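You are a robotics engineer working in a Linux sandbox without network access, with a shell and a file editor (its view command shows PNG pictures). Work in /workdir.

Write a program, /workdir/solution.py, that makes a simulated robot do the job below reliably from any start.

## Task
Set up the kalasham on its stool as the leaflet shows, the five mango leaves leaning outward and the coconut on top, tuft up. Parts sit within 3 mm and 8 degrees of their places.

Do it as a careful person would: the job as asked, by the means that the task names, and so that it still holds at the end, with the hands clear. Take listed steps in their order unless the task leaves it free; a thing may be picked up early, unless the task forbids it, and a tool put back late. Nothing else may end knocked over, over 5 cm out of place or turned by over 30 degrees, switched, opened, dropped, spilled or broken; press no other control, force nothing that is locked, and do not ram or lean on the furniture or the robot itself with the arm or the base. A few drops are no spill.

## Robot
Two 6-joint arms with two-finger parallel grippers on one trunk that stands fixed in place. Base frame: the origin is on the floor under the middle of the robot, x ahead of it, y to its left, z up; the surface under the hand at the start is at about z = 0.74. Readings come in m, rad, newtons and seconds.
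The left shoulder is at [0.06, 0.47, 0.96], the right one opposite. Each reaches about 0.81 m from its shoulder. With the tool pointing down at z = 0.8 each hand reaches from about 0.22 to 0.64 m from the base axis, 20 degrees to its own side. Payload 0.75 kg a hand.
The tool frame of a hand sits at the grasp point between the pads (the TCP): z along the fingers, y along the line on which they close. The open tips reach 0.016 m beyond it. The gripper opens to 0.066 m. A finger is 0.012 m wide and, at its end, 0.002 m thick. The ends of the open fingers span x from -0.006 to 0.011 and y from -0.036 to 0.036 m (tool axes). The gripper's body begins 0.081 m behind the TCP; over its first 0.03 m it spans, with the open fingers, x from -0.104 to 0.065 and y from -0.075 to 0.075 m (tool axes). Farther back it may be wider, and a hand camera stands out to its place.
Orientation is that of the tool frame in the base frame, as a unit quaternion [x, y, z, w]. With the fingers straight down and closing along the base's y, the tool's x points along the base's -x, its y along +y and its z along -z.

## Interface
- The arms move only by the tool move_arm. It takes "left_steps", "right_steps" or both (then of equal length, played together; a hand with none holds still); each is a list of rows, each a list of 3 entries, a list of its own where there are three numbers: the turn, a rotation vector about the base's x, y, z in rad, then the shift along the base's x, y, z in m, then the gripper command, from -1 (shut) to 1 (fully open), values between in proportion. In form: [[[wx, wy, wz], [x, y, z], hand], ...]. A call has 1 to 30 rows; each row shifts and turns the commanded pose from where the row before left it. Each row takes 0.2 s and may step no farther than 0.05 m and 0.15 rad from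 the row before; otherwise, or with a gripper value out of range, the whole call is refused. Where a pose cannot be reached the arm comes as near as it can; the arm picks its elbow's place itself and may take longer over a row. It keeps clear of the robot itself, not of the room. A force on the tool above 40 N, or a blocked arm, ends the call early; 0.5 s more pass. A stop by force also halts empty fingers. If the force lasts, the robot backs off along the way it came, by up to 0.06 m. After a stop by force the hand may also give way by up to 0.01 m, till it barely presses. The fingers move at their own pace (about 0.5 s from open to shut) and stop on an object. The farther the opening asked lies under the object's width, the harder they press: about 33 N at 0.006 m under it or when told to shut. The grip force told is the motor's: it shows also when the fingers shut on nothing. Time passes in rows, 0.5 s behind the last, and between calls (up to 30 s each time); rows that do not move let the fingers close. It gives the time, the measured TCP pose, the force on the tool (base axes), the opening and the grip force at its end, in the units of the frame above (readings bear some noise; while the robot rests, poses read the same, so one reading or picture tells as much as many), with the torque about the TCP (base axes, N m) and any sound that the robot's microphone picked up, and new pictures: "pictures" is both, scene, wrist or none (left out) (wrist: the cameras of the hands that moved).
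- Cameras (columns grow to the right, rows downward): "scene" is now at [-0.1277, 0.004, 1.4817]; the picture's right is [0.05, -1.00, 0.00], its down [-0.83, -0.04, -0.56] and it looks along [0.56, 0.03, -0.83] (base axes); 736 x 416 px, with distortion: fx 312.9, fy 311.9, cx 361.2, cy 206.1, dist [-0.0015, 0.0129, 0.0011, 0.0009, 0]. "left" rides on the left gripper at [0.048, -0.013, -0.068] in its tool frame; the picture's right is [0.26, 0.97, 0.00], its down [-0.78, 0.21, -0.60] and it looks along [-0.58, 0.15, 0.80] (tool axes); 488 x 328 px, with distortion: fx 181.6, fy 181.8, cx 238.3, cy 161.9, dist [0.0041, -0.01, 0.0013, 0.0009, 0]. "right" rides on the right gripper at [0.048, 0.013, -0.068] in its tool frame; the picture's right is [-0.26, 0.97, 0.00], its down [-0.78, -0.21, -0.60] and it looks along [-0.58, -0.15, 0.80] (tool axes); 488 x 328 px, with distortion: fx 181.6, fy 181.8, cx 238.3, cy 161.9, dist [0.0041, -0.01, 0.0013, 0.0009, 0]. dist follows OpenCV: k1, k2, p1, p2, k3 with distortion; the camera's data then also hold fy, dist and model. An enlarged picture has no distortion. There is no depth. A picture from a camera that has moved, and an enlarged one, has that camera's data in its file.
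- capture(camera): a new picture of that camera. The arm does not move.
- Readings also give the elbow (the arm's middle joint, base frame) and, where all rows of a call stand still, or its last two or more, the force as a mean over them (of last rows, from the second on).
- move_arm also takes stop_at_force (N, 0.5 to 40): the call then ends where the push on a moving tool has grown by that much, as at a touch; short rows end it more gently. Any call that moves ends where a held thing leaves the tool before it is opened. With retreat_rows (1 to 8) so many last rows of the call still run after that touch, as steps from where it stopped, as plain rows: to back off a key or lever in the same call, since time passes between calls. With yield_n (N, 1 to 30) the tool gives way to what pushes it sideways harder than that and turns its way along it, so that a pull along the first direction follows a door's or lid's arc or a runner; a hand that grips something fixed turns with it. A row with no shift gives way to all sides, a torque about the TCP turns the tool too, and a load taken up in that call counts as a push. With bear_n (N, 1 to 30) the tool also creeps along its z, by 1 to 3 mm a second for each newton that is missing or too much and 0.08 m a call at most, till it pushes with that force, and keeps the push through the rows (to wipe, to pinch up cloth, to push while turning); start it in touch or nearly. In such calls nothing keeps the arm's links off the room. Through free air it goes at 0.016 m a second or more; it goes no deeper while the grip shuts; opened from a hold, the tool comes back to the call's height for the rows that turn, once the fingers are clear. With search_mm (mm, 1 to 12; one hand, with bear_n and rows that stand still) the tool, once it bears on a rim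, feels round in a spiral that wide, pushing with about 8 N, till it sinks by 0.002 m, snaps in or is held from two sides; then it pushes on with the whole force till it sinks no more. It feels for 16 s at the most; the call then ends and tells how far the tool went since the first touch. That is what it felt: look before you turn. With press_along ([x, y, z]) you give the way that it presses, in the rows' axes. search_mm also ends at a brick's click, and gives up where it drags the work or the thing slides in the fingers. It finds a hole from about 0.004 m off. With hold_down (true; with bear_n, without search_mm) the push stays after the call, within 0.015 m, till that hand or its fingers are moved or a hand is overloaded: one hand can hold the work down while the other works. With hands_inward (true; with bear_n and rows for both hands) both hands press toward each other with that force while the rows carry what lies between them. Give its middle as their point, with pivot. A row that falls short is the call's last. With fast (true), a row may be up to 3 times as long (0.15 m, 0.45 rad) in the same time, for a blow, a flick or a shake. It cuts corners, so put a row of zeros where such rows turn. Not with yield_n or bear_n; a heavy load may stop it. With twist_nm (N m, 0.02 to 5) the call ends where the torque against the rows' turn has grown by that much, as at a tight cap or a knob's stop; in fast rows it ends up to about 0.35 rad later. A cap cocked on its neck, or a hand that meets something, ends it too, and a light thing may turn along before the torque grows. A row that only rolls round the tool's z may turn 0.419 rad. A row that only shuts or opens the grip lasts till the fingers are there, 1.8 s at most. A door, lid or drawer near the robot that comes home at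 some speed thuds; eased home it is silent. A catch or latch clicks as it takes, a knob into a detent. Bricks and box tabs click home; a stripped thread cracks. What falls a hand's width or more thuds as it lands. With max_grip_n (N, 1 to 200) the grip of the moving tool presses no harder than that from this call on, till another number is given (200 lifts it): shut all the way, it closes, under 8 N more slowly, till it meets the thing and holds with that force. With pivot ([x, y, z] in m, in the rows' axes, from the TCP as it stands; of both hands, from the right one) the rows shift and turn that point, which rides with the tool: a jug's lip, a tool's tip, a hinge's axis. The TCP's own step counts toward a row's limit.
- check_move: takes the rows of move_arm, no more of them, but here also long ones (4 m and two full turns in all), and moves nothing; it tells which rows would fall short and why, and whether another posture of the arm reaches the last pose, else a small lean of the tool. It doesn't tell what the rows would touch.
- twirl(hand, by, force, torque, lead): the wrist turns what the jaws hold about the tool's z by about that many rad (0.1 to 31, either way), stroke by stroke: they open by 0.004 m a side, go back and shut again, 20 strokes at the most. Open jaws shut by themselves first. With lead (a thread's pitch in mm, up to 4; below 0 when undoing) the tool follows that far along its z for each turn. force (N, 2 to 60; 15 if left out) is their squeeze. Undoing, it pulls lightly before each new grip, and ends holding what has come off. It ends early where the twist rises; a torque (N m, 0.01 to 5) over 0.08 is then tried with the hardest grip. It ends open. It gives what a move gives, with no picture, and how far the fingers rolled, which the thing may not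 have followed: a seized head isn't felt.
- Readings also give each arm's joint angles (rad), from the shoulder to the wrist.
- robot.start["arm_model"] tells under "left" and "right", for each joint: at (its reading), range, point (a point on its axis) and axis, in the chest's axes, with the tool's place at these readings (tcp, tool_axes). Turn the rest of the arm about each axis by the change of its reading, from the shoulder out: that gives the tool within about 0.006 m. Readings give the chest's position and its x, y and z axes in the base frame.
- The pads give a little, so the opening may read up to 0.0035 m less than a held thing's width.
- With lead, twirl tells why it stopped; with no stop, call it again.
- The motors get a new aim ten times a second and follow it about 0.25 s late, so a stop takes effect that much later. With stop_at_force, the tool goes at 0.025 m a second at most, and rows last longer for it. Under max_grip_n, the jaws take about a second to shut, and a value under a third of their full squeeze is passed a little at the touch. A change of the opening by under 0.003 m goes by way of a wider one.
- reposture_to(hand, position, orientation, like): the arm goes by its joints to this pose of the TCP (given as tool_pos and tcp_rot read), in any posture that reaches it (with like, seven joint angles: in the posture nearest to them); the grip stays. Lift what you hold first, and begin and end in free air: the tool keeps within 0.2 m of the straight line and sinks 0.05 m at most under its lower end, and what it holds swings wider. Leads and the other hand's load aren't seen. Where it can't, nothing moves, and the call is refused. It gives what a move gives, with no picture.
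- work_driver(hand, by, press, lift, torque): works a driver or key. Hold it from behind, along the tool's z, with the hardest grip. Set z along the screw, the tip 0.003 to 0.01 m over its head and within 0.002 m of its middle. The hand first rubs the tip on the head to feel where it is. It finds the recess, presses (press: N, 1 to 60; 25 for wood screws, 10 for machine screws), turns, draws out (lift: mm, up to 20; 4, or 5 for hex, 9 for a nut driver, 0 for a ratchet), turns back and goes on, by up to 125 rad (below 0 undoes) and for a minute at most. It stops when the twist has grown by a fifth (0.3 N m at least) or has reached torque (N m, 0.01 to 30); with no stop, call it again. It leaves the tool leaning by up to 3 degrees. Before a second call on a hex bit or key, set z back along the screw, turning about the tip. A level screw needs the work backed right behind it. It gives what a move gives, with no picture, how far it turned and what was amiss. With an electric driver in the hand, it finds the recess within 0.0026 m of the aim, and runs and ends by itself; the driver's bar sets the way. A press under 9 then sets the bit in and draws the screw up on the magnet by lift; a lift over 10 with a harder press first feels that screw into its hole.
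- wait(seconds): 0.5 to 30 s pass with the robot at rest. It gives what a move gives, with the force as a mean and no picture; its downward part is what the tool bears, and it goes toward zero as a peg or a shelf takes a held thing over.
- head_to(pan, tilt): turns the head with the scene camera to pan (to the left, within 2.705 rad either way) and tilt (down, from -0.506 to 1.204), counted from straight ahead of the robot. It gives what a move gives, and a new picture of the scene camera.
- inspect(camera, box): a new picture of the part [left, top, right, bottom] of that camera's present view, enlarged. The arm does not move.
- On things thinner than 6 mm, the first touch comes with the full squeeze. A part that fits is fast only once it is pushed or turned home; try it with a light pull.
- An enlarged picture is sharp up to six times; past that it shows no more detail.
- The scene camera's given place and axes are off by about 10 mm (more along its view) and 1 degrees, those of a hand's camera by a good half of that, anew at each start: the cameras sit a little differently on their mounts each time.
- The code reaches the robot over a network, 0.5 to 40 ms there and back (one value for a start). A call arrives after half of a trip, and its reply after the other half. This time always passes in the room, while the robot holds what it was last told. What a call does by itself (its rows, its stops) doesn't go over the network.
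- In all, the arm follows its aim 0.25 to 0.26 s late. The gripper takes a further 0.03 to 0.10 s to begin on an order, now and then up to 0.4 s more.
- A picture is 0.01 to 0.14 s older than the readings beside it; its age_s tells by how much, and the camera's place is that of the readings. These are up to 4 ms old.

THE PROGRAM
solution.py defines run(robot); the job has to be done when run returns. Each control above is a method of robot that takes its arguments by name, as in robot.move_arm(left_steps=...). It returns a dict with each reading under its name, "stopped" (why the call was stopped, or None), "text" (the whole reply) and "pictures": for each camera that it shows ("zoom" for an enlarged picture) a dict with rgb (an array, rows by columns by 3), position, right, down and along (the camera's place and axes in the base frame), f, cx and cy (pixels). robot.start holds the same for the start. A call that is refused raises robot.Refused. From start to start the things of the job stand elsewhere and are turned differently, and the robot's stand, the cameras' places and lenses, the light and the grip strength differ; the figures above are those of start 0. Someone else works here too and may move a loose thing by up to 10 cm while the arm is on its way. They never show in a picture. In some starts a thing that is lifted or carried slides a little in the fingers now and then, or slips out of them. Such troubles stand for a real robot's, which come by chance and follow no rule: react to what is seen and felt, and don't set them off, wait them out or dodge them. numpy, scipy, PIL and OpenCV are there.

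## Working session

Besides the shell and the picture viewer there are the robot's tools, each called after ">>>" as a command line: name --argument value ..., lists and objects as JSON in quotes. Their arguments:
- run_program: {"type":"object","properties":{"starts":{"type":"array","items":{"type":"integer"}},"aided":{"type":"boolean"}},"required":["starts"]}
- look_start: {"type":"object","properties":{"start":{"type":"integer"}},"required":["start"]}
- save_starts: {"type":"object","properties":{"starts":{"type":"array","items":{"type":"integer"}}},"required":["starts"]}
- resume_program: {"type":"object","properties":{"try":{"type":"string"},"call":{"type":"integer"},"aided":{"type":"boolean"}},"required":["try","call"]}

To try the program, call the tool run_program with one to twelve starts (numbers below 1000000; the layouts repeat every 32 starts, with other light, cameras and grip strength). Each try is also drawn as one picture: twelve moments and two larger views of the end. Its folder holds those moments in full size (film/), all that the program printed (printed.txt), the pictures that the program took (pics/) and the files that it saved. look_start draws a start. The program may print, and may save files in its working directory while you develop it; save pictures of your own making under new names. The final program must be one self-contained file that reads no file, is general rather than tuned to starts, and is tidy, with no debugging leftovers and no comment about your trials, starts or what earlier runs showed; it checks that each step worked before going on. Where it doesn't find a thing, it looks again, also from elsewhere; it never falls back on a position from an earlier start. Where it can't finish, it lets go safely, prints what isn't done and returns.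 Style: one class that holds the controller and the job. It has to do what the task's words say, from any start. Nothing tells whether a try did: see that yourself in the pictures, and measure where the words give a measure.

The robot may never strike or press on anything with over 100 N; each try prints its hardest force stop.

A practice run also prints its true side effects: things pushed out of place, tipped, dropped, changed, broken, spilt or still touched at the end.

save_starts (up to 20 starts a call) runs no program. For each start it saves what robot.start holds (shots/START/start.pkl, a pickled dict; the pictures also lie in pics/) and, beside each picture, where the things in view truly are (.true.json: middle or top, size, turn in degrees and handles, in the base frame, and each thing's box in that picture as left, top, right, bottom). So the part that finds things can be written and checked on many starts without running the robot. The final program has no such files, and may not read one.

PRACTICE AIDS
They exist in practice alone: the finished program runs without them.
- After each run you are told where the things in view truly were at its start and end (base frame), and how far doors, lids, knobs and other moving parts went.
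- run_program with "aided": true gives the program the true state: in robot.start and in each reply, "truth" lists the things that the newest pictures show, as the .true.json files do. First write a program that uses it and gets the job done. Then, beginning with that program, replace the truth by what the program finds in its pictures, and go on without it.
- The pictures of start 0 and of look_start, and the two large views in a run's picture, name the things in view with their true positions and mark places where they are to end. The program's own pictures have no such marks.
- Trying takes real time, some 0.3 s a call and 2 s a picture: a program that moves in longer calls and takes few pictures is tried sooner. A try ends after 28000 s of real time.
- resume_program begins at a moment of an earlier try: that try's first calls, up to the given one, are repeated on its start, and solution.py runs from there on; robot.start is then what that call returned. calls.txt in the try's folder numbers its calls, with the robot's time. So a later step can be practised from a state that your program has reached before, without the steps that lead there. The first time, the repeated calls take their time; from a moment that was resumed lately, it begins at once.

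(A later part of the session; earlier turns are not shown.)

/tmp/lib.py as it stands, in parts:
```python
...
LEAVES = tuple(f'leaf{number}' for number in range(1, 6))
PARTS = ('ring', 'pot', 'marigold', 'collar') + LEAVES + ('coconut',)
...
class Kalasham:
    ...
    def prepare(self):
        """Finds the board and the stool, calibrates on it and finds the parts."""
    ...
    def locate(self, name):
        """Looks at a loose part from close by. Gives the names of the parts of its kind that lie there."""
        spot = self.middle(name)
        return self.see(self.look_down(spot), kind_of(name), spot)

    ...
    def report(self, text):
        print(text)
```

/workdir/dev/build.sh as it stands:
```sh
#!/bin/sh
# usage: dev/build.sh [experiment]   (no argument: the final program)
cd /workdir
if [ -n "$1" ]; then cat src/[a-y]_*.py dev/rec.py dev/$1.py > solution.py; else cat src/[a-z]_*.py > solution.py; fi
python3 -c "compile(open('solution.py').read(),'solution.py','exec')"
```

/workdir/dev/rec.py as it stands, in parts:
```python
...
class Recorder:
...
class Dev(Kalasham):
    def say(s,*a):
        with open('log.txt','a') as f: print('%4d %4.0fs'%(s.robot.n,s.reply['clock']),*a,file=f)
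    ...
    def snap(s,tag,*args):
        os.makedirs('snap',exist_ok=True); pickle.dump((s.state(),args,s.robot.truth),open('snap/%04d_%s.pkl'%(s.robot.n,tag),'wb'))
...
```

```bash
cd /workdir; cat src/f_find.py
```

```text
# ---------------------------------------------------------------- finding things

# Hue (degrees: middle and half range) and least saturation, where the table counts as white.
COLOURS = dict(felt=(-11, 11, 0.35), leaf=(128, 72, 0.17), pot=(15, 11, 0.28), collar=(40, 13, 0.42),
               ring=(29, 24, 0.42), marigold=(38, 19, 0.6), coconut=(36, 15, 0.3))
# How things may lie: tilt about their y, then roll about the level line ahead (degrees), and turns to try.
RESTS = dict(ring=[(0, 0, 1), (90, 0, 8)], pot=[(0, 0, 1), (53, 0, 12), (100, 0, 12)], marigold=[(0, 0, 1)],
             collar=[(0, 0, 1), (22, 0, 6), (180, 0, 1)], coconut=[(0, 0, 1), (108, 0, 24)],
             leaf=[(54.6, roll, 30) for roll in (0, 24, -24, 46, -46, 75, -75, 180)])
SLOTS = frame(p=[(0.02, -0.16 - 0.05 * slot, 0.002) for slot in range(5)])
LEAST_WORTH = dict(pot=0.38, coconut=0.38, collar=0.38, marigold=0.38, ring=0.38, leaf=0.42)


def table_white(view, board):
    """The colour of the bare table in a view, or None if little of it shows."""
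    height, width = view['rgb'].shape[:2]
    uv = np.column_stack(combinations(np.arange(0, width, 6), np.arange(0, height, 6)))
    x, y, _ = into(board, on_plane(view, uv, TABLE)).T
    rgb = view['rgb'][uv[:, 1], uv[:, 0]].astype(float)
    bare = (np.maximum(np.abs(x) - 0.17, np.abs(y) - 0.4) > 0) & (np.abs(x) < 0.23) & (np.abs(y) < 0.5)
    bare &= (rgb.min(1) > 0.5 * rgb.max(1)) & (rgb.min(1) > 45) & (rgb.max(1) < 250)
    return np.median(rgb[bare] / rgb[bare, 1:2], 0) if bare.sum() > 40 else None


def likeness(view, kind):
    """How well each pixel's colour suits a kind of thing, from 0 to 1."""
    if kind in view:
        return view[kind]
    if 'hsv' not in view:
        rgb = cv2.GaussianBlur(view['rgb'], (0, 0), 0.8) / np.float32(view['white'])
        view['hsv'] = cv2.split(cv2.cvtColor(rgb, cv2.COLOR_RGB2HSV))
    (hue, saturation, value), (middle, half, least) = view['hsv'], COLOURS[kind]
    view[kind] = (np.clip((half - np.abs(wrap(hue - middle, 360))) / (0.4 * half) + 0.5, 0, 1)
                  * np.clip((saturation - least) / 0.12 + 0.5, 0, 1) * np.clip(value / 14 - 0.6, 0, 1)).astype(np.float32)
    return view[kind]


def silhouette(uv, shape, pitch):
    """A mask of the given shape that covers skin points, which lie so many pixels apart."""
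    reach = max(int(round(0.75 * pitch)), 1)
    mask = np.zeros(np.add(shape, 4 * reach), np.uint8)
    at = np.rint(uv).astype(int) + 2 * reach
    at = at[((at >= 0) & (at < mask.shape[::-1])).all(1)]
    mask[at[:, 1], at[:, 0]] = 1
    mask = cv2.morphologyEx(mask, cv2.MORPH_CLOSE, np.ones((2 * reach + 1,) * 2, np.uint8))
    return mask[2 * reach:-2 * reach, 2 * reach:-2 * reach]


def cover(view, things):
    """The pixels that the things take up."""
    mask = np.zeros(view['rgb'].shape[:2], np.uint8)
    for shape, T in things:
        P = carry(T, shape['skin'])
        depth = into(view['T'], P)[:, 2]
        P = P[depth > 0.02]
        if len(P) and (shape['edges'] is None or shape['reach'] > 0.1):
            cv2.fillConvexPoly(mask, cv2.convexHull(np.clip(project(view, P), -9999, 9999).astype(np.int32)), 1)
        elif len(P):
            mask |= silhouette(project(view, P), mask.shape, min(5 * MM * view['f'] / depth[depth > 0.02].min(), 30))
    return mask


def guess_board(view):
    """The board's frame, in the middle of its top, from its red felt; or None."""
    x, y = np.meshgrid(np.arange(0.1, 0.9, 2 * MM), np.arange(-0.65, 0.65, 2 * MM))
    felt = sample(likeness(view, 'felt'), project(view, np.stack([x, y, FELT + 0 * x], -1))) > 0.5
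    felt = cv2.morphologyEx(felt.astype(np.uint8), cv2.MORPH_OPEN, np.ones((5, 5), np.uint8)).astype(np.float32)
    best = (0.0, None)
    for yaw in np.arange(-30, 30.1, 1.5) * DEG:
        u, v = np.meshgrid(*[np.arange(-half, half + 1) * 2 * MM for half in (175, 215)])
        local = np.stack([u, v, 0 * u], -1) @ spin(2, yaw)
        inside = (np.abs(local[..., :2]) < [0.16, 0.39]).all(-1)
        score = cv2.filter2D(felt, -1, (inside / inside.sum()).astype(np.float32), borderType=cv2.BORDER_CONSTANT)
        i = np.unravel_index(score.argmax(), score.shape)
        if score[i] > best[0]:
            best = (score[i], frame(spin(2, yaw), (x[i], y[i], FELT)))
    return best[1] if best[0] > 0.4 else None


def guess_leaflet(view, board):
    """The frame of the leaflet's page, in the middle of its lower edge, from the lines between its steps."""
    light = tones(view)[..., 2]
    lines = np.clip(cv2.morphologyEx(light, cv2.MORPH_BLACKHAT, np.ones((5, 5), np.uint8)), 0, 0.12)
    lines = lines * (np.abs(tones(view)[..., 0]) < 0.25) * (light > np.percentile(light, 45))
    lines -= cv2.GaussianBlur(lines, (0, 0), 14)
    grid = np.vstack([np.linspace((0, y, 10), (0, y, 188), 16) for y in (-202, -67.5, 67.5, 202)]
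                     + [np.linspace((0, -202, z), (0, 202, z), 32) for z in (10, 100, 188)]) * MM
    best = np.array([0.22, 0, 0])
    for blur, spans in ((4, (0.08, 0.2, 18 * DEG)), (1.5, (0.008, 0.012, 2 * DEG))):
        x, y, yaw = combinations(*[b + np.linspace(-1, 1, n) * s for b, s, n in zip(best, spans, (33, 41, 25))])
        T = board @ frame(spin(2, yaw) @ spin(1, 27 * DEG), np.column_stack([x, y, 0 * x + TABLE - FELT]))
        score = sample(cv2.GaussianBlur(lines, (0, 0), blur), project(view, carry(T[::2], grid))).mean(1)
        i = 2 * score.argmax()
        best = np.array([x[i], y[i], yaw[i]])
    return T[i]


def rest_turns(kind):
    turns = []
    for tilt, roll, count in RESTS[kind]:
        turns += list(spin(2, np.arange(count) * 2 * np.pi / count) @ spin(0, roll * DEG) @ spin(1, tilt * DEG))
    return turns


def patches(view, kind, shape, known, board):
    """Unexplained patches of a kind's colour on the table, largest first; the colour map; what isn't hidden."""
    size = view['rgb'].shape[:2]
    stays = [thing for thing in known if thing[0] is shape or kind != 'leaf' or 'page' in thing[0]]
    taken = cv2.dilate(cover(view, stays), np.ones((3, 3), np.uint8))
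    if kind != 'leaf':
        rim = np.vstack([line[0] for line in rectangle(0.16, 0.39, -4 * MM, (400, 400))])
        rim = carry(board, rim)[into(view['T'], carry(board, rim))[:, 2] > 0.05]
        for uv, depth in zip(project(view, rim), into(view['T'], rim)[:, 2]):
            cv2.circle(taken, np.clip(uv, -999, 9999).astype(int).tolist(), int(3.5 * MM * view['f'] / depth) + 1, 1, -1)
    uv = np.stack(np.meshgrid(np.arange(0, size[1], 4), np.arange(0, size[0], 4)), -1)
    x, y, _ = into(board, on_plane(view, uv, TABLE).reshape(-1, 3)).T
    inside = ((x > -0.222) & (x < 0.6) & (np.abs(y) < 0.66)).reshape(uv.shape[:2]).astype(np.uint8)
    like = likeness(view, kind) * (1 - taken) * cv2.resize(inside, size[::-1], interpolation=cv2.INTER_NEAREST)
    shown = np.maximum(1 - (taken | cover(view, list(known) + view['blind'])), like).astype(np.float32)
    marks = cv2.morphologyEx((like > 0.4).astype(np.uint8), cv2.MORPH_OPEN, np.ones((2, 2), np.uint8))
    count, labels, boxes, middles = cv2.connectedComponentsWithStats(cv2.dilate(marks, np.ones((11, 11), np.uint8)))
    areas, found = np.bincount(labels[marks > 0], minlength=count), []
    for box, middle, area in zip(boxes[1:], middles[1:], areas[1:]):
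        spot = on_plane(view, middle, FELT + 0.3 * shape['reach'])
        scale = view['f'] / into(view['T'], spot)[2]
        if (np.abs(into(board, spot)[:2]) < [0.45, 0.61]).all() and area > ((7 if kind == 'leaf' else 20) * MM * scale) ** 2:
            found.append(dict(box=box, middle=middle, spot=spot, scale=scale, area=area / scale ** 2))
    return sorted(found, key=lambda patch: -patch['area']), like, shown


def guesses(view, kind, shape, patch, like, shown):
    """Frames at which a solid on the table would best fill a patch of its colour, with their scores."""
    box, scale, found = patch['box'], patch['scale'], []
    k = min(1 / (1.5 * MM * scale), 1.0)
    half = int((shape['reach'] * 1.15 + 10 * MM) * scale * k)
    size = (int(box[2] * k) + 2 * half + 1, int(box[3] * k) + 2 * half + 1)
    place = np.column_stack([k * np.eye(2), half - k * box[:2]])
    like, shown = (cv2.warpAffine(image, place, size) for image in (like, shown))
    for R in rest_turns(kind):
        P = (shape.get('blade', shape['skin']) - shape['middle']) @ R.T
        mask = silhouette((project(view, P + patch['spot']) - patch['middle']) * k + half, (2 * half + 1,) * 2,
                          4 * MM * scale * k)
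        band = cv2.dilate(mask, np.ones((9, 9), np.uint8)) - mask
        hit, spill, area = (cv2.matchTemplate(image, template.astype(np.float32), cv2.TM_CCORR)
                            for image, template in ((like, mask), (like, band), (shown, mask)))
        score = hit / (0.75 * area + 0.25 * mask.sum() + spill + 30)
        row, column = np.unravel_index(score.argmax(), score.shape)
        height = FELT - ((shape['skin'] - shape['middle']) @ R[2]).min()
        T = frame(R, on_plane(view, box[:2] + np.array([column, row]) / k, height) - R @ shape['middle'])
        stem = 0.75 + 0.25 * shade(view, 'ring', carry(T, shape['stalk'])) if 'stalk' in shape else 1
        found.append((score[row, column] * stem, T))
    return found


def shade(view, kind, P):
    """How well the colour at the points suits a kind of thing, on average."""
    return sample(likeness(view, kind), project(view, P)[None]).mean() if len(P) > 5 else 0.0


def fill(view, kind, shape, T):
    """The share of a solid's visible skin that has its colour."""
    P = carry(T, shape['blade'][::3] if 'blade' in shape else shape['sparse'])
    P = P[in_picture(view, project(view, P))]
    for other, at in before(view, shape, T, view['blind']):
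        P = P[~hidden(other, at, P, view['T'][:3, 3], -MM, 2 * MM)]
    return shade(view, kind, P)


def facing(view, shape, T):
    """How well a solid's colour shows in a view: 1, or less for a leaf that is seen edge on."""
    if 'spine' not in shape:
        return 1.0
    toward = unit(into(T, view['T'][:3, 3]) - shape['spine'])
    return np.clip(np.abs((toward * np.cross(EY, shape['along'])).sum(1)).mean() / 0.3 - 0.3, 0.05, 1)


def rated(kind, shape, result, views):
    """A fit with its "worth": how well the edges and the colour in the views agree with it."""
    T = result['T']
    weights = [count * facing(view, shape, T) for view, (_, count) in zip(views, result['per_view'])]
    colours = [fill(view, kind, shape, T) if kind in COLOURS else 1 for view in views]
    colour = np.average(colours + [0.7], weights=weights + [5])
    return dict(result, worth=result['match'] * np.sqrt(colour) * min(result['count'] / 40, 1))


def best_turn(shape, T, turns, views):
    """The best fit among turns of a solid about its axis."""
    spread = doubt(0.7 * MM, DEG) + np.outer(*[np.r_[0, 0, 0, T[:3, 2]]] * 2) * 3 * DEG
    return max((fit([(shape, T @ frame(spin(2, a * DEG)), spread)], views, False)[0][0] for a in turns),
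               key=lambda result: result['match'])


def distinct(shape, candidates, count):
    """The best guesses that differ from each other."""
    picked = []
    for score, T in sorted(candidates, key=lambda item: -item[0]):
        if score < 0.2 or len(picked) == count or (picked and score < 0.65 * picked[0][0]):
            break
        apart = [gap(T @ frame(p=shape['middle']), other @ frame(p=shape['middle'])) for _, other in picked]
        if all(far > 15 * MM or turn > 20 * DEG for far, turn in apart):
            picked.append((score, T))
    return [T for _, T in picked]


def likeliest(views, kind, shape, frames, surfaces):
    """The best fit, set down on the surfaces, from guesses made in the first view; or None."""
    results = []
    for T in frames:
        # A leaf stands upright only in a slot of the rack.
        ground = surfaces[:2] if kind == 'leaf' and T[2, 2] > 0.97 else surfaces
        ray = unit(carry(T, shape['middle']) - views[0]['T'][:3, 3])
        T = lowered(shape, T, ray, ground)
        for spread in (doubt(2.5 * MM, 7 * DEG), doubt(1.5 * MM, 3 * DEG)):
            (result,), moved = fit([(shape, T, spread)], views, spread[0, 0] > 2 * MM or len(views) > 1)
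            T = lowered(shape, result['T'], ray, ground) if len(views) == 1 else result['T']
        if kind == 'collar':
            result = best_turn(shape, T, np.arange(0, 72, 9), moved)
            T = result['T']
        result = rated(kind, shape, dict(result, T=T), moved)
        floating = abs(lowered(shape, T, -UP, ground)[2, 3] - T[2, 3])
        usual = kind == 'leaf' or abs(T[2, 2]) > 0.85
        results.append(dict(result, worth=result['worth'] * (1 if usual else 0.92) * np.interp(floating / MM, [4, 12], [1, 0.85])))
        if results[-1]['worth'] > 0.68 and kind != 'leaf':
            break
    return max(results, key=lambda result: result['worth'], default=None)


def find(views, kind, shape, count, known, ground, board, near=None, former=()):
    """Fits of up to so many things of a kind, sought in the first view and checked in all.

    With near, only within a hand's width of that place; former frames of such things are tried too."""
    view, found, tried = views[0], [], []
    while len(found) < count:
        things = list(known) + [(shape, result['T']) for result in found]
        spots, like, shown = patches(view, kind, shape, things, board)
        spots = [patch for patch in spots if all(length(patch['spot'] - spot) > 10 * MM for spot in tried)]
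        if near is not None:
            spots = sorted([patch for patch in spots if length(patch['spot'] - near) < 0.14],
                           key=lambda patch: length(patch['spot'] - near) - np.sqrt(patch['area']))
        spots = spots[:1 if kind == 'leaf' else 8]
        if not spots:
            break
        tried += [patch['spot'] for patch in spots]
        candidates = [guess for patch in spots for guess in guesses(view, kind, shape, patch, like, shown)]
        frames = [T for T in former if kind != 'leaf' or length(carry(T, shape['middle']) - spots[0]['spot']) < 0.04]
        if kind == 'leaf':
            frames += [T for T in board @ SLOTS if shade(dict(view, leaf=like), kind, carry(T, shape['blade'])) > 0.5]
        else:
            frames += distinct(shape, [guess for guess in candidates if guess[1][2, 2] > 0.99], 1)
        frames += distinct(shape, [guess for guess in candidates if kind == 'leaf' or guess[1][2, 2] < 0.99], 4)
        result = likeliest([dict(each, blind=each['blind'] + things) for each in views], kind, shape, frames, ground)
        if result is not None and result['worth'] > LEAST_WORTH[kind] * (0.3 if kind == 'leaf' and len(views) == 1 else 1):
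            found.append(result)
    return found
```

```bash
cd /workdir; cat > dev/t4.py <<'E'
def run(robot):
    k=Dev(Recorder(robot)); t0=time.process_time()
    k.prepare(); k.snap('ready'); seen=[]
    for name in PARTS:
        if name in k.at and name not in seen and (name in LEAVES or k.at[name][2,2]<0.95):
            try: seen+=k.locate(name)
            except Setback as e: k.report('Setback: %s'%e)
    k.snap('final'); k.say('cpu',time.process_time()-t0)
E
dev/build.sh t4
```

```text
(no output)
```

>>> run_program --starts '[67,70,72,74,75,77,78,79,80,81,82,83]' --aided true

```text
start 67: the program ran to its end; ended at 174 s after 68 calls; force stops 0; side effects: none; picture: runs/020_start67/film.png
truly, at the start (base frame, m): kalasham stool middle [0.384, -0.091, 0.764], turned -12.0 degrees; brass pot ring middle [0.441, 0.104, 0.76], turned -50.0 degrees; kalasham pot middle [0.579, -0.094, 0.798], turned 23.0 degrees; marigold ring middle [0.417, 0.245, 0.757], turned -102.0 degrees; brass leaf collar middle [0.437, -0.274, 0.765], turned 98.0 degrees; enamel mango leaf middle [0.582, -0.518, 0.741], turned -5.0 degrees; enamel mango leaf middle [0.356, -0.242, 0.746], turned -125.0 degrees; enamel mango leaf middle [0.631, -0.332, 0.746], turned -73.0 degrees; enamel mango leaf middle [0.473, -0.523, 0.741], turned -126.0 degrees; enamel mango leaf middle [0.441, -0.437, 0.746], turned -40.0 degrees; turmeric coconut middle [0.741, 0.202, 0.773], turned 74.0 degrees; red felt board middle [0.487, -0.067, 0.753], turned -88.0 degrees
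truly, at the end (base frame, m): kalasham stool middle [0.384, -0.091, 0.764], turned -12.0 degrees; brass pot ring middle [0.441, 0.104, 0.76], turned -50.0 degrees; kalasham pot middle [0.579, -0.094, 0.798], turned 23.0 degrees; marigold ring middle [0.417, 0.245, 0.757], turned -102.0 degrees; brass leaf collar middle [0.437, -0.274, 0.765], turned 98.0 degrees; enamel mango leaf middle [0.582, -0.518, 0.741], turned -5.0 degrees; enamel mango leaf middle [0.356, -0.242, 0.746], turned -125.0 degrees; enamel mango leaf middle [0.631, -0.332, 0.746], turned -73.0 degrees; enamel mango leaf middle [0.473, -0.523, 0.741], turned -126.0 degrees; enamel mango leaf middle [0.441, -0.437, 0.746], turned -40.0 degrees; turmeric coconut middle [0.741, 0.202, 0.773], turned 74.0 degrees; kalasham leaflet middle [0.799, -0.118, 0.873], turned -95.0 degrees; red felt board middle [0.487, -0.067, 0.753], turned -88.0 degrees

start 70: the program ran to its end; ended at 213 s after 78 calls; force stops 0; side effects: none; picture: runs/020_start70/film.png
truly, at the start (base frame, m): kalasham stool middle [0.389, -0.063, 0.764], turned -145.0 degrees; brass pot ring middle [0.31, 0.108, 0.76], turned 71.0 degrees; kalasham pot middle [0.466, 0.117, 0.798], turned 89.0 degrees; marigold ring middle [0.437, 0.297, 0.757], turned -169.0 degrees; brass leaf collar middle [0.318, -0.265, 0.765], turned -88.0 degrees; enamel mango leaf middle [0.53, -0.251, 0.751], turned -64.0 degrees; enamel mango leaf middle [0.519, -0.138, 0.751], turned 6.0 degrees; enamel mango leaf middle [0.384, -0.41, 0.751], turned 101.0 degrees; enamel mango leaf middle [0.518, -0.415, 0.746], turned -86.0 degrees; enamel mango leaf middle [0.608, -0.336, 0.747], turned 179.0 degrees; turmeric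 coconut middle [0.608, 0.253, 0.817], turned 73.0 degrees; red felt board middle [0.45, -0.06, 0.753], turned -90.0 degrees; kalasham leaflet middle [0.743, -0.047, 0.873], turned -91.0 degrees
truly, at the end (base frame, m): kalasham stool middle [0.389, -0.063, 0.764], turned -145.0 degrees; brass pot ring middle [0.31, 0.108, 0.76], turned 71.0 degrees; kalasham pot middle [0.466, 0.117, 0.798], turned 89.0 degrees; marigold ring middle [0.437, 0.297, 0.757], turned -169.0 degrees; brass leaf collar middle [0.318, -0.265, 0.765], turned -88.0 degrees; enamel mango leaf middle [0.53, -0.251, 0.751], turned -64.0 degrees; enamel mango leaf middle [0.519, -0.138, 0.751], turned 6.0 degrees; enamel mango leaf middle [0.384, -0.41, 0.751], turned 101.0 degrees; enamel mango leaf middle [0.518, -0.415, 0.746], turned -86.0 degrees; enamel mango leaf middle [0.608, -0.336, 0.747], turned 179.0 degrees; turmeric coconut middle [0.608, 0.253, 0.817], turned 73.0 degrees; red felt board middle [0.45, -0.06, 0.753], turned -90.0 degrees

start 72: the program ran to its end; ended at 214 s after 76 calls; force stops 0; side effects: none; picture: runs/020_start72/film.png
truly, at the start (base frame, m): kalasham stool middle [0.51, -0.078, 0.764], turned -93.0 degrees; brass pot ring middle [0.432, 0.077, 0.76], turned -157.0 degrees; kalasham pot middle [0.553, 0.077, 0.798], turned 88.0 degrees; marigold ring middle [0.395, 0.247, 0.757], turned -4.0 degrees; brass leaf collar middle [0.332, -0.173, 0.763], turned 101.0 degrees; enamel mango leaf middle [0.426, -0.421, 0.747], turned 80.0 degrees; enamel mango leaf middle [0.631, -0.362, 0.747], turned -178.0 degrees; enamel mango leaf middle [0.474, -0.317, 0.767], turned -79.0 degrees; enamel mango leaf middle [0.63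, -0.508, 0.741], turned -56.0 degrees; enamel mango leaf middle [0.426, -0.464, 0.746], turned 159.0 degrees; turmeric coconut middle [0.552, 0.431, 0.773], turned 172.0 degrees; red felt board middle [0.5, -0.06, 0.753], turned -90.0 degrees
truly, at the end (base frame, m): kalasham stool middle [0.51, -0.078, 0.764], turned -93.0 degrees; brass pot ring middle [0.432, 0.077, 0.76], turned -157.0 degrees; kalasham pot middle [0.553, 0.077, 0.798], turned 88.0 degrees; marigold ring middle [0.395, 0.247, 0.757], turned -4.0 degrees; brass leaf collar middle [0.332, -0.173, 0.763], turned 101.0 degrees; enamel mango leaf middle [0.426, -0.421, 0.747], turned 80.0 degrees; enamel mango leaf middle [0.631, -0.362, 0.747], turned -178.0 degrees; enamel mango leaf middle [0.474, -0.317, 0.767], turned -79.0 degrees; enamel mango leaf middle [0.63, -0.508, 0.741], turned -56.0 degrees; enamel mango leaf middle [0.426, -0.464, 0.746], turned 159.0 degrees; turmeric coconut middle [0.552, 0.431, 0.773], turned 172.0 degrees

start 74: the program ran to its end; ended at 203 s after 72 calls; force stops 0; side effects: none; picture: runs/020_start74/film.png
truly, at the start (base frame, m): kalasham stool middle [0.522, -0.005, 0.764], turned -91.0 degrees; brass pot ring middle [0.403, 0.178, 0.76], turned -95.0 degrees; kalasham pot middle [0.544, 0.152, 0.798], turned -128.0 degrees; marigold ring middle [0.366, 0.295, 0.757], turned -6.0 degrees; brass leaf collar middle [0.445, -0.159, 0.766], turned -91.0 degrees; enamel mango leaf middle [0.336, 0.02, 0.747], turned 8.0 degrees; enamel mango leaf middle [0.441, -0.352, 0.747], turned 58.0 degrees; enamel mango leaf middle [0.532, -0.107, 0.751], turned 134.0 degrees; enamel mango leaf middle [0.568, -0.365, 0.746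], turned -113.0 degrees; enamel mango leaf middle [0.624, -0.237, 0.747], turned -106.0 degrees; turmeric coconut middle [0.802, 0.278, 0.773], turned 85.0 degrees; red felt board middle [0.492, -0.004, 0.753], turned -91.0 degrees; kalasham leaflet middle [0.785, -0.063, 0.873], turned -92.0 degrees
truly, at the end (base frame, m): kalasham stool middle [0.522, -0.005, 0.764], turned -91.0 degrees; brass pot ring middle [0.403, 0.178, 0.76], turned -95.0 degrees; kalasham pot middle [0.544, 0.152, 0.798], turned -128.0 degrees; marigold ring middle [0.366, 0.295, 0.757], turned -6.0 degrees; brass leaf collar middle [0.445, -0.159, 0.766], turned -91.0 degrees; enamel mango leaf middle [0.336, 0.02, 0.747], turned 8.0 degrees; enamel mango leaf middle [0.441, -0.352, 0.747], turned 58.0 degrees; enamel mango leaf middle [0.532, -0.107, 0.751], turned 134.0 degrees; enamel mango leaf middle [0.568, -0.365, 0.746], turned -113.0 degrees; enamel mango leaf middle [0.624, -0.237, 0.747], turned -106.0 degrees; turmeric coconut middle [0.802, 0.278, 0.773], turned 85.0 degrees; kalasham leaflet middle [0.785, -0.063, 0.873], turned -92.0 degrees; red felt board middle [0.492, -0.004, 0.753], turned -91.0 degrees

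start 75: the program ran to its end; ended at 170 s after 57 calls; force stops 0; side effects: none; picture: runs/020_start75/film.png
truly, at the start (base frame, m): kalasham stool middle [0.559, -0.071, 0.764], turned -12.0 degrees; brass pot ring middle [0.326, 0.055, 0.757], turned 126.0 degrees; kalasham pot middle [0.538, 0.097, 0.798], turned -110.0 degrees; marigold ring middle [0.407, 0.326, 0.757], turned 16.0 degrees; brass leaf collar middle [0.356, -0.207, 0.765], turned 87.0 degrees; enamel mango leaf middle [0.514, -0.468, 0.754], turned 87.0 degrees; enamel mango leaf middle [0.452, -0.408, 0.746], turned 70.0 degrees; enamel mango leaf middle [0.618, -0.425, 0.746], turned -115.0 degrees; enamel mango leaf middle [0.584, -0.257, 0.751], turned -143.0 degrees; enamel mango leaf middle [0.552, -0.385, 0.75], turned 80.0 degrees; turmeric coconut middle [0.646, 0.232, 0.817], turned 145.0 degrees; red felt board middle [0.5, -0.06, 0.753], turned -90.0 degrees
truly, at the end (base frame, m): kalasham stool middle [0.559, -0.071, 0.764], turned -12.0 degrees; brass pot ring middle [0.326, 0.055, 0.757], turned 126.0 degrees; kalasham pot middle [0.538, 0.097, 0.798], turned -110.0 degrees; marigold ring middle [0.407, 0.326, 0.757], turned 16.0 degrees; brass leaf collar middle [0.356, -0.207, 0.765], turned 87.0 degrees; enamel mango leaf middle [0.514, -0.468, 0.754], turned 87.0 degrees; enamel mango leaf middle [0.452, -0.408, 0.746], turned 70.0 degrees; enamel mango leaf middle [0.618, -0.425, 0.746], turned -115.0 degrees; enamel mango leaf middle [0.584, -0.257, 0.751], turned -143.0 degrees; enamel mango leaf middle [0.552, -0.385, 0.75], turned 80.0 degrees; turmeric coconut middle [0.646, 0.232, 0.817], turned 145.0 degrees; red felt board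 middle [0.5, -0.06, 0.753], turned -90.0 degrees; kalasham leaflet middle [0.792, -0.069, 0.873], turned -91.0 degrees

start 77: the program ran to its end; ended at 187 s after 68 calls; force stops 0; side effects: none; picture: runs/020_start77/film.png
truly, at the start (base frame, m): kalasham stool middle [0.495, 0.013, 0.764], turned 92.0 degrees; brass pot ring middle [0.37, 0.16, 0.76], turned 163.0 degrees; kalasham pot middle [0.52, 0.165, 0.798], turned -90.0 degrees; marigold ring middle [0.356, 0.315, 0.757], turned -6.0 degrees; brass leaf collar middle [0.391, -0.15, 0.765], turned -17.0 degrees; enamel mango leaf middle [0.314, 0.005, 0.747], turned 0.0 degrees; enamel mango leaf middle [0.239, -0.068, 0.742], turned 154.0 degrees; enamel mango leaf middle [0.577, -0.219, 0.746], turned 44.0 degrees; enamel mango leaf middle [0.361, -0.261, 0.751], turned 150.0 degrees; enamel mango leaf middle [0.554, -0.397, 0.747], turned 138.0 degrees; turmeric coconut middle [0.488, 0.367, 0.817], turned -116.0 degrees; red felt board middle [0.45, -0.01, 0.753], turned -90.0 degrees
truly, at the end (base frame, m): kalasham stool middle [0.495, 0.013, 0.764], turned 92.0 degrees; brass pot ring middle [0.37, 0.16, 0.76], turned 163.0 degrees; kalasham pot middle [0.52, 0.165, 0.798], turned -90.0 degrees; marigold ring middle [0.356, 0.315, 0.757], turned -6.0 degrees; brass leaf collar middle [0.391, -0.15, 0.765], turned -17.0 degrees; enamel mango leaf middle [0.314, 0.005, 0.747], turned 0.0 degrees; enamel mango leaf middle [0.239, -0.068, 0.742], turned 154.0 degrees; enamel mango leaf middle [0.577, -0.219, 0.746], turned 44.0 degrees; enamel mango leaf middle [0.361, -0.261, 0.751], turned 150.0 degrees; enamel mango leaf middle [0.554, -0.397, 0.747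], turned 138.0 degrees; turmeric coconut middle [0.488, 0.367, 0.817], turned -116.0 degrees; red felt board middle [0.45, -0.01, 0.753], turned -90.0 degrees; kalasham leaflet middle [0.767, -0.049, 0.873], turned -97.0 degrees

start 78: the program ran to its end; ended at 180 s after 65 calls; force stops 0; side effects: none; picture: runs/020_start78/film.png
truly, at the start (base frame, m): kalasham stool middle [0.474, 0.026, 0.764], turned -92.0 degrees; brass pot ring middle [0.293, -0.132, 0.76], turned 67.0 degrees; kalasham pot middle [0.32, 0.163, 0.798], turned -109.0 degrees; marigold ring middle [0.319, 0.355, 0.757], turned -40.0 degrees; brass leaf collar middle [0.311, 0.01, 0.765], turned -150.0 degrees; enamel mango leaf middle [0.551, -0.352, 0.747], turned 89.0 degrees; enamel mango leaf middle [0.577, -0.153, 0.747], turned 117.0 degrees; enamel mango leaf middle [0.457, -0.08, 0.751], turned 151.0 degrees; enamel mango leaf middle [0.372, -0.315, 0.751], turned -157.0 degrees; enamel mango leaf middle [0.323, -0.251, 0.751], turned 1.0 degrees; turmeric coconut middle [0.642, 0.332, 0.808], turned -106.0 degrees; red felt board middle [0.444, 0.027, 0.753], turned -92.0 degrees
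truly, at the end (base frame, m): kalasham stool middle [0.474, 0.026, 0.764], turned -92.0 degrees; brass pot ring middle [0.293, -0.132, 0.76], turned 67.0 degrees; kalasham pot middle [0.32, 0.163, 0.798], turned -109.0 degrees; marigold ring middle [0.319, 0.355, 0.757], turned -40.0 degrees; brass leaf collar middle [0.311, 0.01, 0.765], turned -150.0 degrees; enamel mango leaf middle [0.551, -0.352, 0.747], turned 89.0 degrees; enamel mango leaf middle [0.577, -0.153, 0.747], turned 117.0 degrees; enamel mango leaf middle [0.457, -0.08, 0.751], turned 151.0 degrees; enamel mango leaf middle [0.372, -0.315, 0.751], turned -157.0 degrees; enamel mango leaf middle [0.323, -0.251, 0.751], turned 1.0 degrees; turmeric coconut middle [0.642, 0.332, 0.808], turned -106.0 degrees; red felt board middle [0.444, 0.027, 0.753], turned -92.0 degrees; kalasham leaflet middle [0.774, -0.059, 0.873], turned -81.0 degrees

start 79: the program ran to its end; ended at 190 s after 68 calls; force stops 0; side effects: none; picture: runs/020_start79/film.png
truly, at the start (base frame, m): kalasham stool middle [0.503, -0.011, 0.764], turned 9.0 degrees; brass pot ring middle [0.406, 0.127, 0.76], turned -68.0 degrees; kalasham pot middle [0.546, 0.208, 0.798], turned -130.0 degrees; marigold ring middle [0.348, 0.353, 0.757], turned 122.0 degrees; brass leaf collar middle [0.371, -0.293, 0.765], turned -63.0 degrees; enamel mango leaf middle [0.561, -0.191, 0.751], turned -116.0 degrees; enamel mango leaf middle [0.339, -0.125, 0.751], turned 177.0 degrees; enamel mango leaf middle [0.503, -0.399, 0.747], turned 109.0 degrees; enamel mango leaf middle [0.337, -0.042, 0.751], turned 76.0 degrees; enamel mango leaf middle [0.557, -0.484, 0.741], turned -86.0 degrees; turmeric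 coconut middle [0.482, 0.499, 0.773], turned 126.0 degrees; red felt board middle [0.452, -0.03, 0.753], turned -89.0 degrees
truly, at the end (base frame, m): kalasham stool middle [0.503, -0.011, 0.764], turned 9.0 degrees; brass pot ring middle [0.406, 0.127, 0.76], turned -68.0 degrees; kalasham pot middle [0.546, 0.208, 0.798], turned -130.0 degrees; marigold ring middle [0.348, 0.353, 0.757], turned 122.0 degrees; brass leaf collar middle [0.371, -0.293, 0.765], turned -63.0 degrees; enamel mango leaf middle [0.561, -0.191, 0.751], turned -116.0 degrees; enamel mango leaf middle [0.339, -0.125, 0.751], turned 177.0 degrees; enamel mango leaf middle [0.503, -0.399, 0.747], turned 109.0 degrees; enamel mango leaf middle [0.337, -0.042, 0.751], turned 76.0 degrees; enamel mango leaf middle [0.557, -0.484, 0.741], turned -86.0 degrees; turmeric coconut middle [0.482, 0.499, 0.773], turned 126.0 degrees

start 80: the program ran to its end; ended at 164 s after 57 calls; force stops 0; side effects: none; picture: runs/020_start80/film.png
truly, at the start (base frame, m): kalasham stool middle [0.562, -0.031, 0.764], turned 167.0 degrees; brass pot ring middle [0.316, -0.055, 0.757], turned 83.0 degrees; kalasham pot middle [0.563, 0.186, 0.798], turned -178.0 degrees; marigold ring middle [0.378, 0.204, 0.757], turned -128.0 degrees; brass leaf collar middle [0.396, -0.209, 0.765], turned -58.0 degrees; enamel mango leaf middle [0.392, -0.109, 0.751], turned 81.0 degrees; enamel mango leaf middle [0.532, -0.268, 0.753], turned -1.0 degrees; enamel mango leaf middle [0.439, -0.308, 0.751], turned -157.0 degrees; enamel mango leaf middle [0.527, -0.36, 0.753], turned 96.0 degrees; enamel mango leaf middle [0.579, -0.364, 0.748], turned -30.0 degrees; turmeric coconut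 middle [0.37, 0.349, 0.817], turned 67.0 degrees; red felt board middle [0.495, -0.009, 0.753], turned -91.0 degrees
truly, at the end (base frame, m): kalasham stool middle [0.562, -0.031, 0.764], turned 167.0 degrees; brass pot ring middle [0.316, -0.055, 0.757], turned 83.0 degrees; kalasham pot middle [0.563, 0.186, 0.798], turned -178.0 degrees; marigold ring middle [0.378, 0.204, 0.757], turned -128.0 degrees; brass leaf collar middle [0.396, -0.209, 0.765], turned -58.0 degrees; enamel mango leaf middle [0.392, -0.109, 0.751], turned 81.0 degrees; enamel mango leaf middle [0.532, -0.268, 0.753], turned -1.0 degrees; enamel mango leaf middle [0.439, -0.308, 0.751], turned -157.0 degrees; enamel mango leaf middle [0.527, -0.36, 0.753], turned 96.0 degrees; enamel mango leaf middle [0.579, -0.364, 0.748], turned -30.0 degrees; turmeric coconut middle [0.37, 0.349, 0.817], turned 67.0 degrees; red felt board middle [0.495, -0.009, 0.753], turned -91.0 degrees; kalasham leaflet middle [0.819, -0.057, 0.873], turned -97.0 degrees

start 81: the program ran to its end; ended at 185 s after 69 calls; force stops 0; side effects: none; picture: runs/020_start81/film.png
truly, at the start (base frame, m): kalasham stool middle [0.488, -0.039, 0.764], turned -5.0 degrees; brass pot ring middle [0.328, -0.095, 0.76], turned 31.0 degrees; kalasham pot middle [0.605, 0.138, 0.798], turned 72.0 degrees; marigold ring middle [0.433, 0.182, 0.757], turned 178.0 degrees; brass leaf collar middle [0.383, -0.352, 0.765], turned 40.0 degrees; enamel mango leaf middle [0.611, -0.401, 0.746], turned -64.0 degrees; enamel mango leaf middle [0.478, -0.201, 0.751], turned -150.0 degrees; enamel mango leaf middle [0.493, -0.401, 0.756], turned -142.0 degrees; enamel mango leaf middle [0.602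, -0.304, 0.751], turned 3.0 degrees; enamel mango leaf middle [0.339, -0.216, 0.747], turned -4.0 degrees; turmeric coconut middle [0.6, 0.298, 0.817], turned 124.0 degrees; red felt board middle [0.492, -0.077, 0.753], turned -93.0 degrees
truly, at the end (base frame, m): kalasham stool middle [0.488, -0.039, 0.764], turned -5.0 degrees; brass pot ring middle [0.328, -0.095, 0.76], turned 31.0 degrees; kalasham pot middle [0.605, 0.138, 0.798], turned 72.0 degrees; marigold ring middle [0.433, 0.182, 0.757], turned 178.0 degrees; brass leaf collar middle [0.383, -0.352, 0.765], turned 40.0 degrees; enamel mango leaf middle [0.611, -0.401, 0.746], turned -64.0 degrees; enamel mango leaf middle [0.478, -0.201, 0.751], turned -150.0 degrees; enamel mango leaf middle [0.493, -0.401, 0.756], turned -142.0 degrees; enamel mango leaf middle [0.602, -0.304, 0.751], turned 3.0 degrees; enamel mango leaf middle [0.339, -0.216, 0.747], turned -4.0 degrees; turmeric coconut middle [0.6, 0.298, 0.817], turned 124.0 degrees; red felt board middle [0.492, -0.077, 0.753], turned -93.0 degrees; kalasham leaflet middle [0.787, -0.045, 0.873], turned -89.0 degrees

start 82: the program ran to its end; ended at 162 s after 63 calls; force stops 0; side effects: none; picture: runs/020_start82/film.png
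truly, at the start (base frame, m): kalasham stool middle [0.566, -0.08, 0.764], turned 118.0 degrees; brass pot ring middle [0.322, 0.042, 0.757], turned -14.0 degrees; kalasham pot middle [0.57, 0.115, 0.798], turned -90.0 degrees; marigold ring middle [0.383, 0.301, 0.757], turned -143.0 degrees; brass leaf collar middle [0.344, -0.172, 0.765], turned 99.0 degrees; enamel mango leaf middle [0.652, -0.274, 0.747], turned 105.0 degrees; enamel mango leaf middle [0.59, -0.444, 0.746], turned 89.0 degrees; enamel mango leaf middle [0.372, -0.279, 0.746], turned 144.0 degrees; enamel mango leaf middle [0.461, -0.397, 0.751], turned 21.0 degrees; enamel mango leaf middle [0.626, -0.364, 0.751], turned -163.0 degrees; turmeric coconut middle [0.617, 0.321, 0.817], turned -1.0 degrees; red felt board middle [0.5, -0.06, 0.753], turned -90.0 degrees
truly, at the end (base frame, m): kalasham stool middle [0.566, -0.08, 0.764], turned 118.0 degrees; brass pot ring middle [0.322, 0.042, 0.757], turned -14.0 degrees; kalasham pot middle [0.57, 0.115, 0.798], turned -90.0 degrees; marigold ring middle [0.383, 0.301, 0.757], turned -143.0 degrees; brass leaf collar middle [0.344, -0.172, 0.765], turned 99.0 degrees; enamel mango leaf middle [0.652, -0.274, 0.747], turned 105.0 degrees; enamel mango leaf middle [0.59, -0.444, 0.746], turned 89.0 degrees; enamel mango leaf middle [0.372, -0.279, 0.746], turned 144.0 degrees; enamel mango leaf middle [0.461, -0.397, 0.751], turned 21.0 degrees; enamel mango leaf middle [0.626, -0.364, 0.751], turned -163.0 degrees; turmeric coconut middle [0.617, 0.321, 0.817], turned -1.0 degrees; red felt board middle [0.5, -0.06, 0.753], turned -90.0 degrees

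start 83: the program ran to its end; ended at 183 s after 58 calls; force stops 0; side effects: none; picture: runs/020_start83/film.png
truly, at the start (base frame, m): kalasham stool middle [0.431, -0.031, 0.764], turned -13.0 degrees; brass pot ring middle [0.34, 0.167, 0.76], turned -1.0 degrees; kalasham pot middle [0.524, 0.132, 0.798], turned 94.0 degrees; marigold ring middle [0.38, 0.28, 0.757], turned -90.0 degrees; brass leaf collar middle [0.354, -0.228, 0.765], turned 153.0 degrees; enamel mango leaf middle [0.532, -0.149, 0.751], turned -36.0 degrees; enamel mango leaf middle [0.58, -0.212, 0.746], turned 58.0 degrees; enamel mango leaf middle [0.44, -0.392, 0.755], turned -78.0 degrees; enamel mango leaf middle [0.542, -0.297, 0.751], turned -127.0 degrees; enamel mango leaf middle [0.374, -0.33, 0.751], turned 154.0 degrees; turmeric coconut middle [0.535, 0.3, 0.82], turned -90.0 degrees; red felt board middle [0.45, -0.01, 0.753], turned -90.0 degrees
truly, at the end (base frame, m): kalasham stool middle [0.431, -0.031, 0.764], turned -13.0 degrees; brass pot ring middle [0.34, 0.167, 0.76], turned -1.0 degrees; kalasham pot middle [0.524, 0.132, 0.798], turned 94.0 degrees; marigold ring middle [0.38, 0.28, 0.757], turned -90.0 degrees; brass leaf collar middle [0.354, -0.228, 0.765], turned 153.0 degrees; enamel mango leaf middle [0.532, -0.149, 0.751], turned -36.0 degrees; enamel mango leaf middle [0.58, -0.212, 0.746], turned 58.0 degrees; enamel mango leaf middle [0.44, -0.392, 0.755], turned -78.0 degrees; enamel mango leaf middle [0.542, -0.297, 0.751], turned -127.0 degrees; enamel mango leaf middle [0.374, -0.33, 0.751], turned 154.0 degrees; turmeric coconut middle [0.535, 0.3, 0.82], turned -90.0 degrees; kalasham leaflet middle [0.755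, -0.091, 0.873], turned -94.0 degrees; red felt board middle [0.45, -0.01, 0.753], turned -90.0 degrees
```

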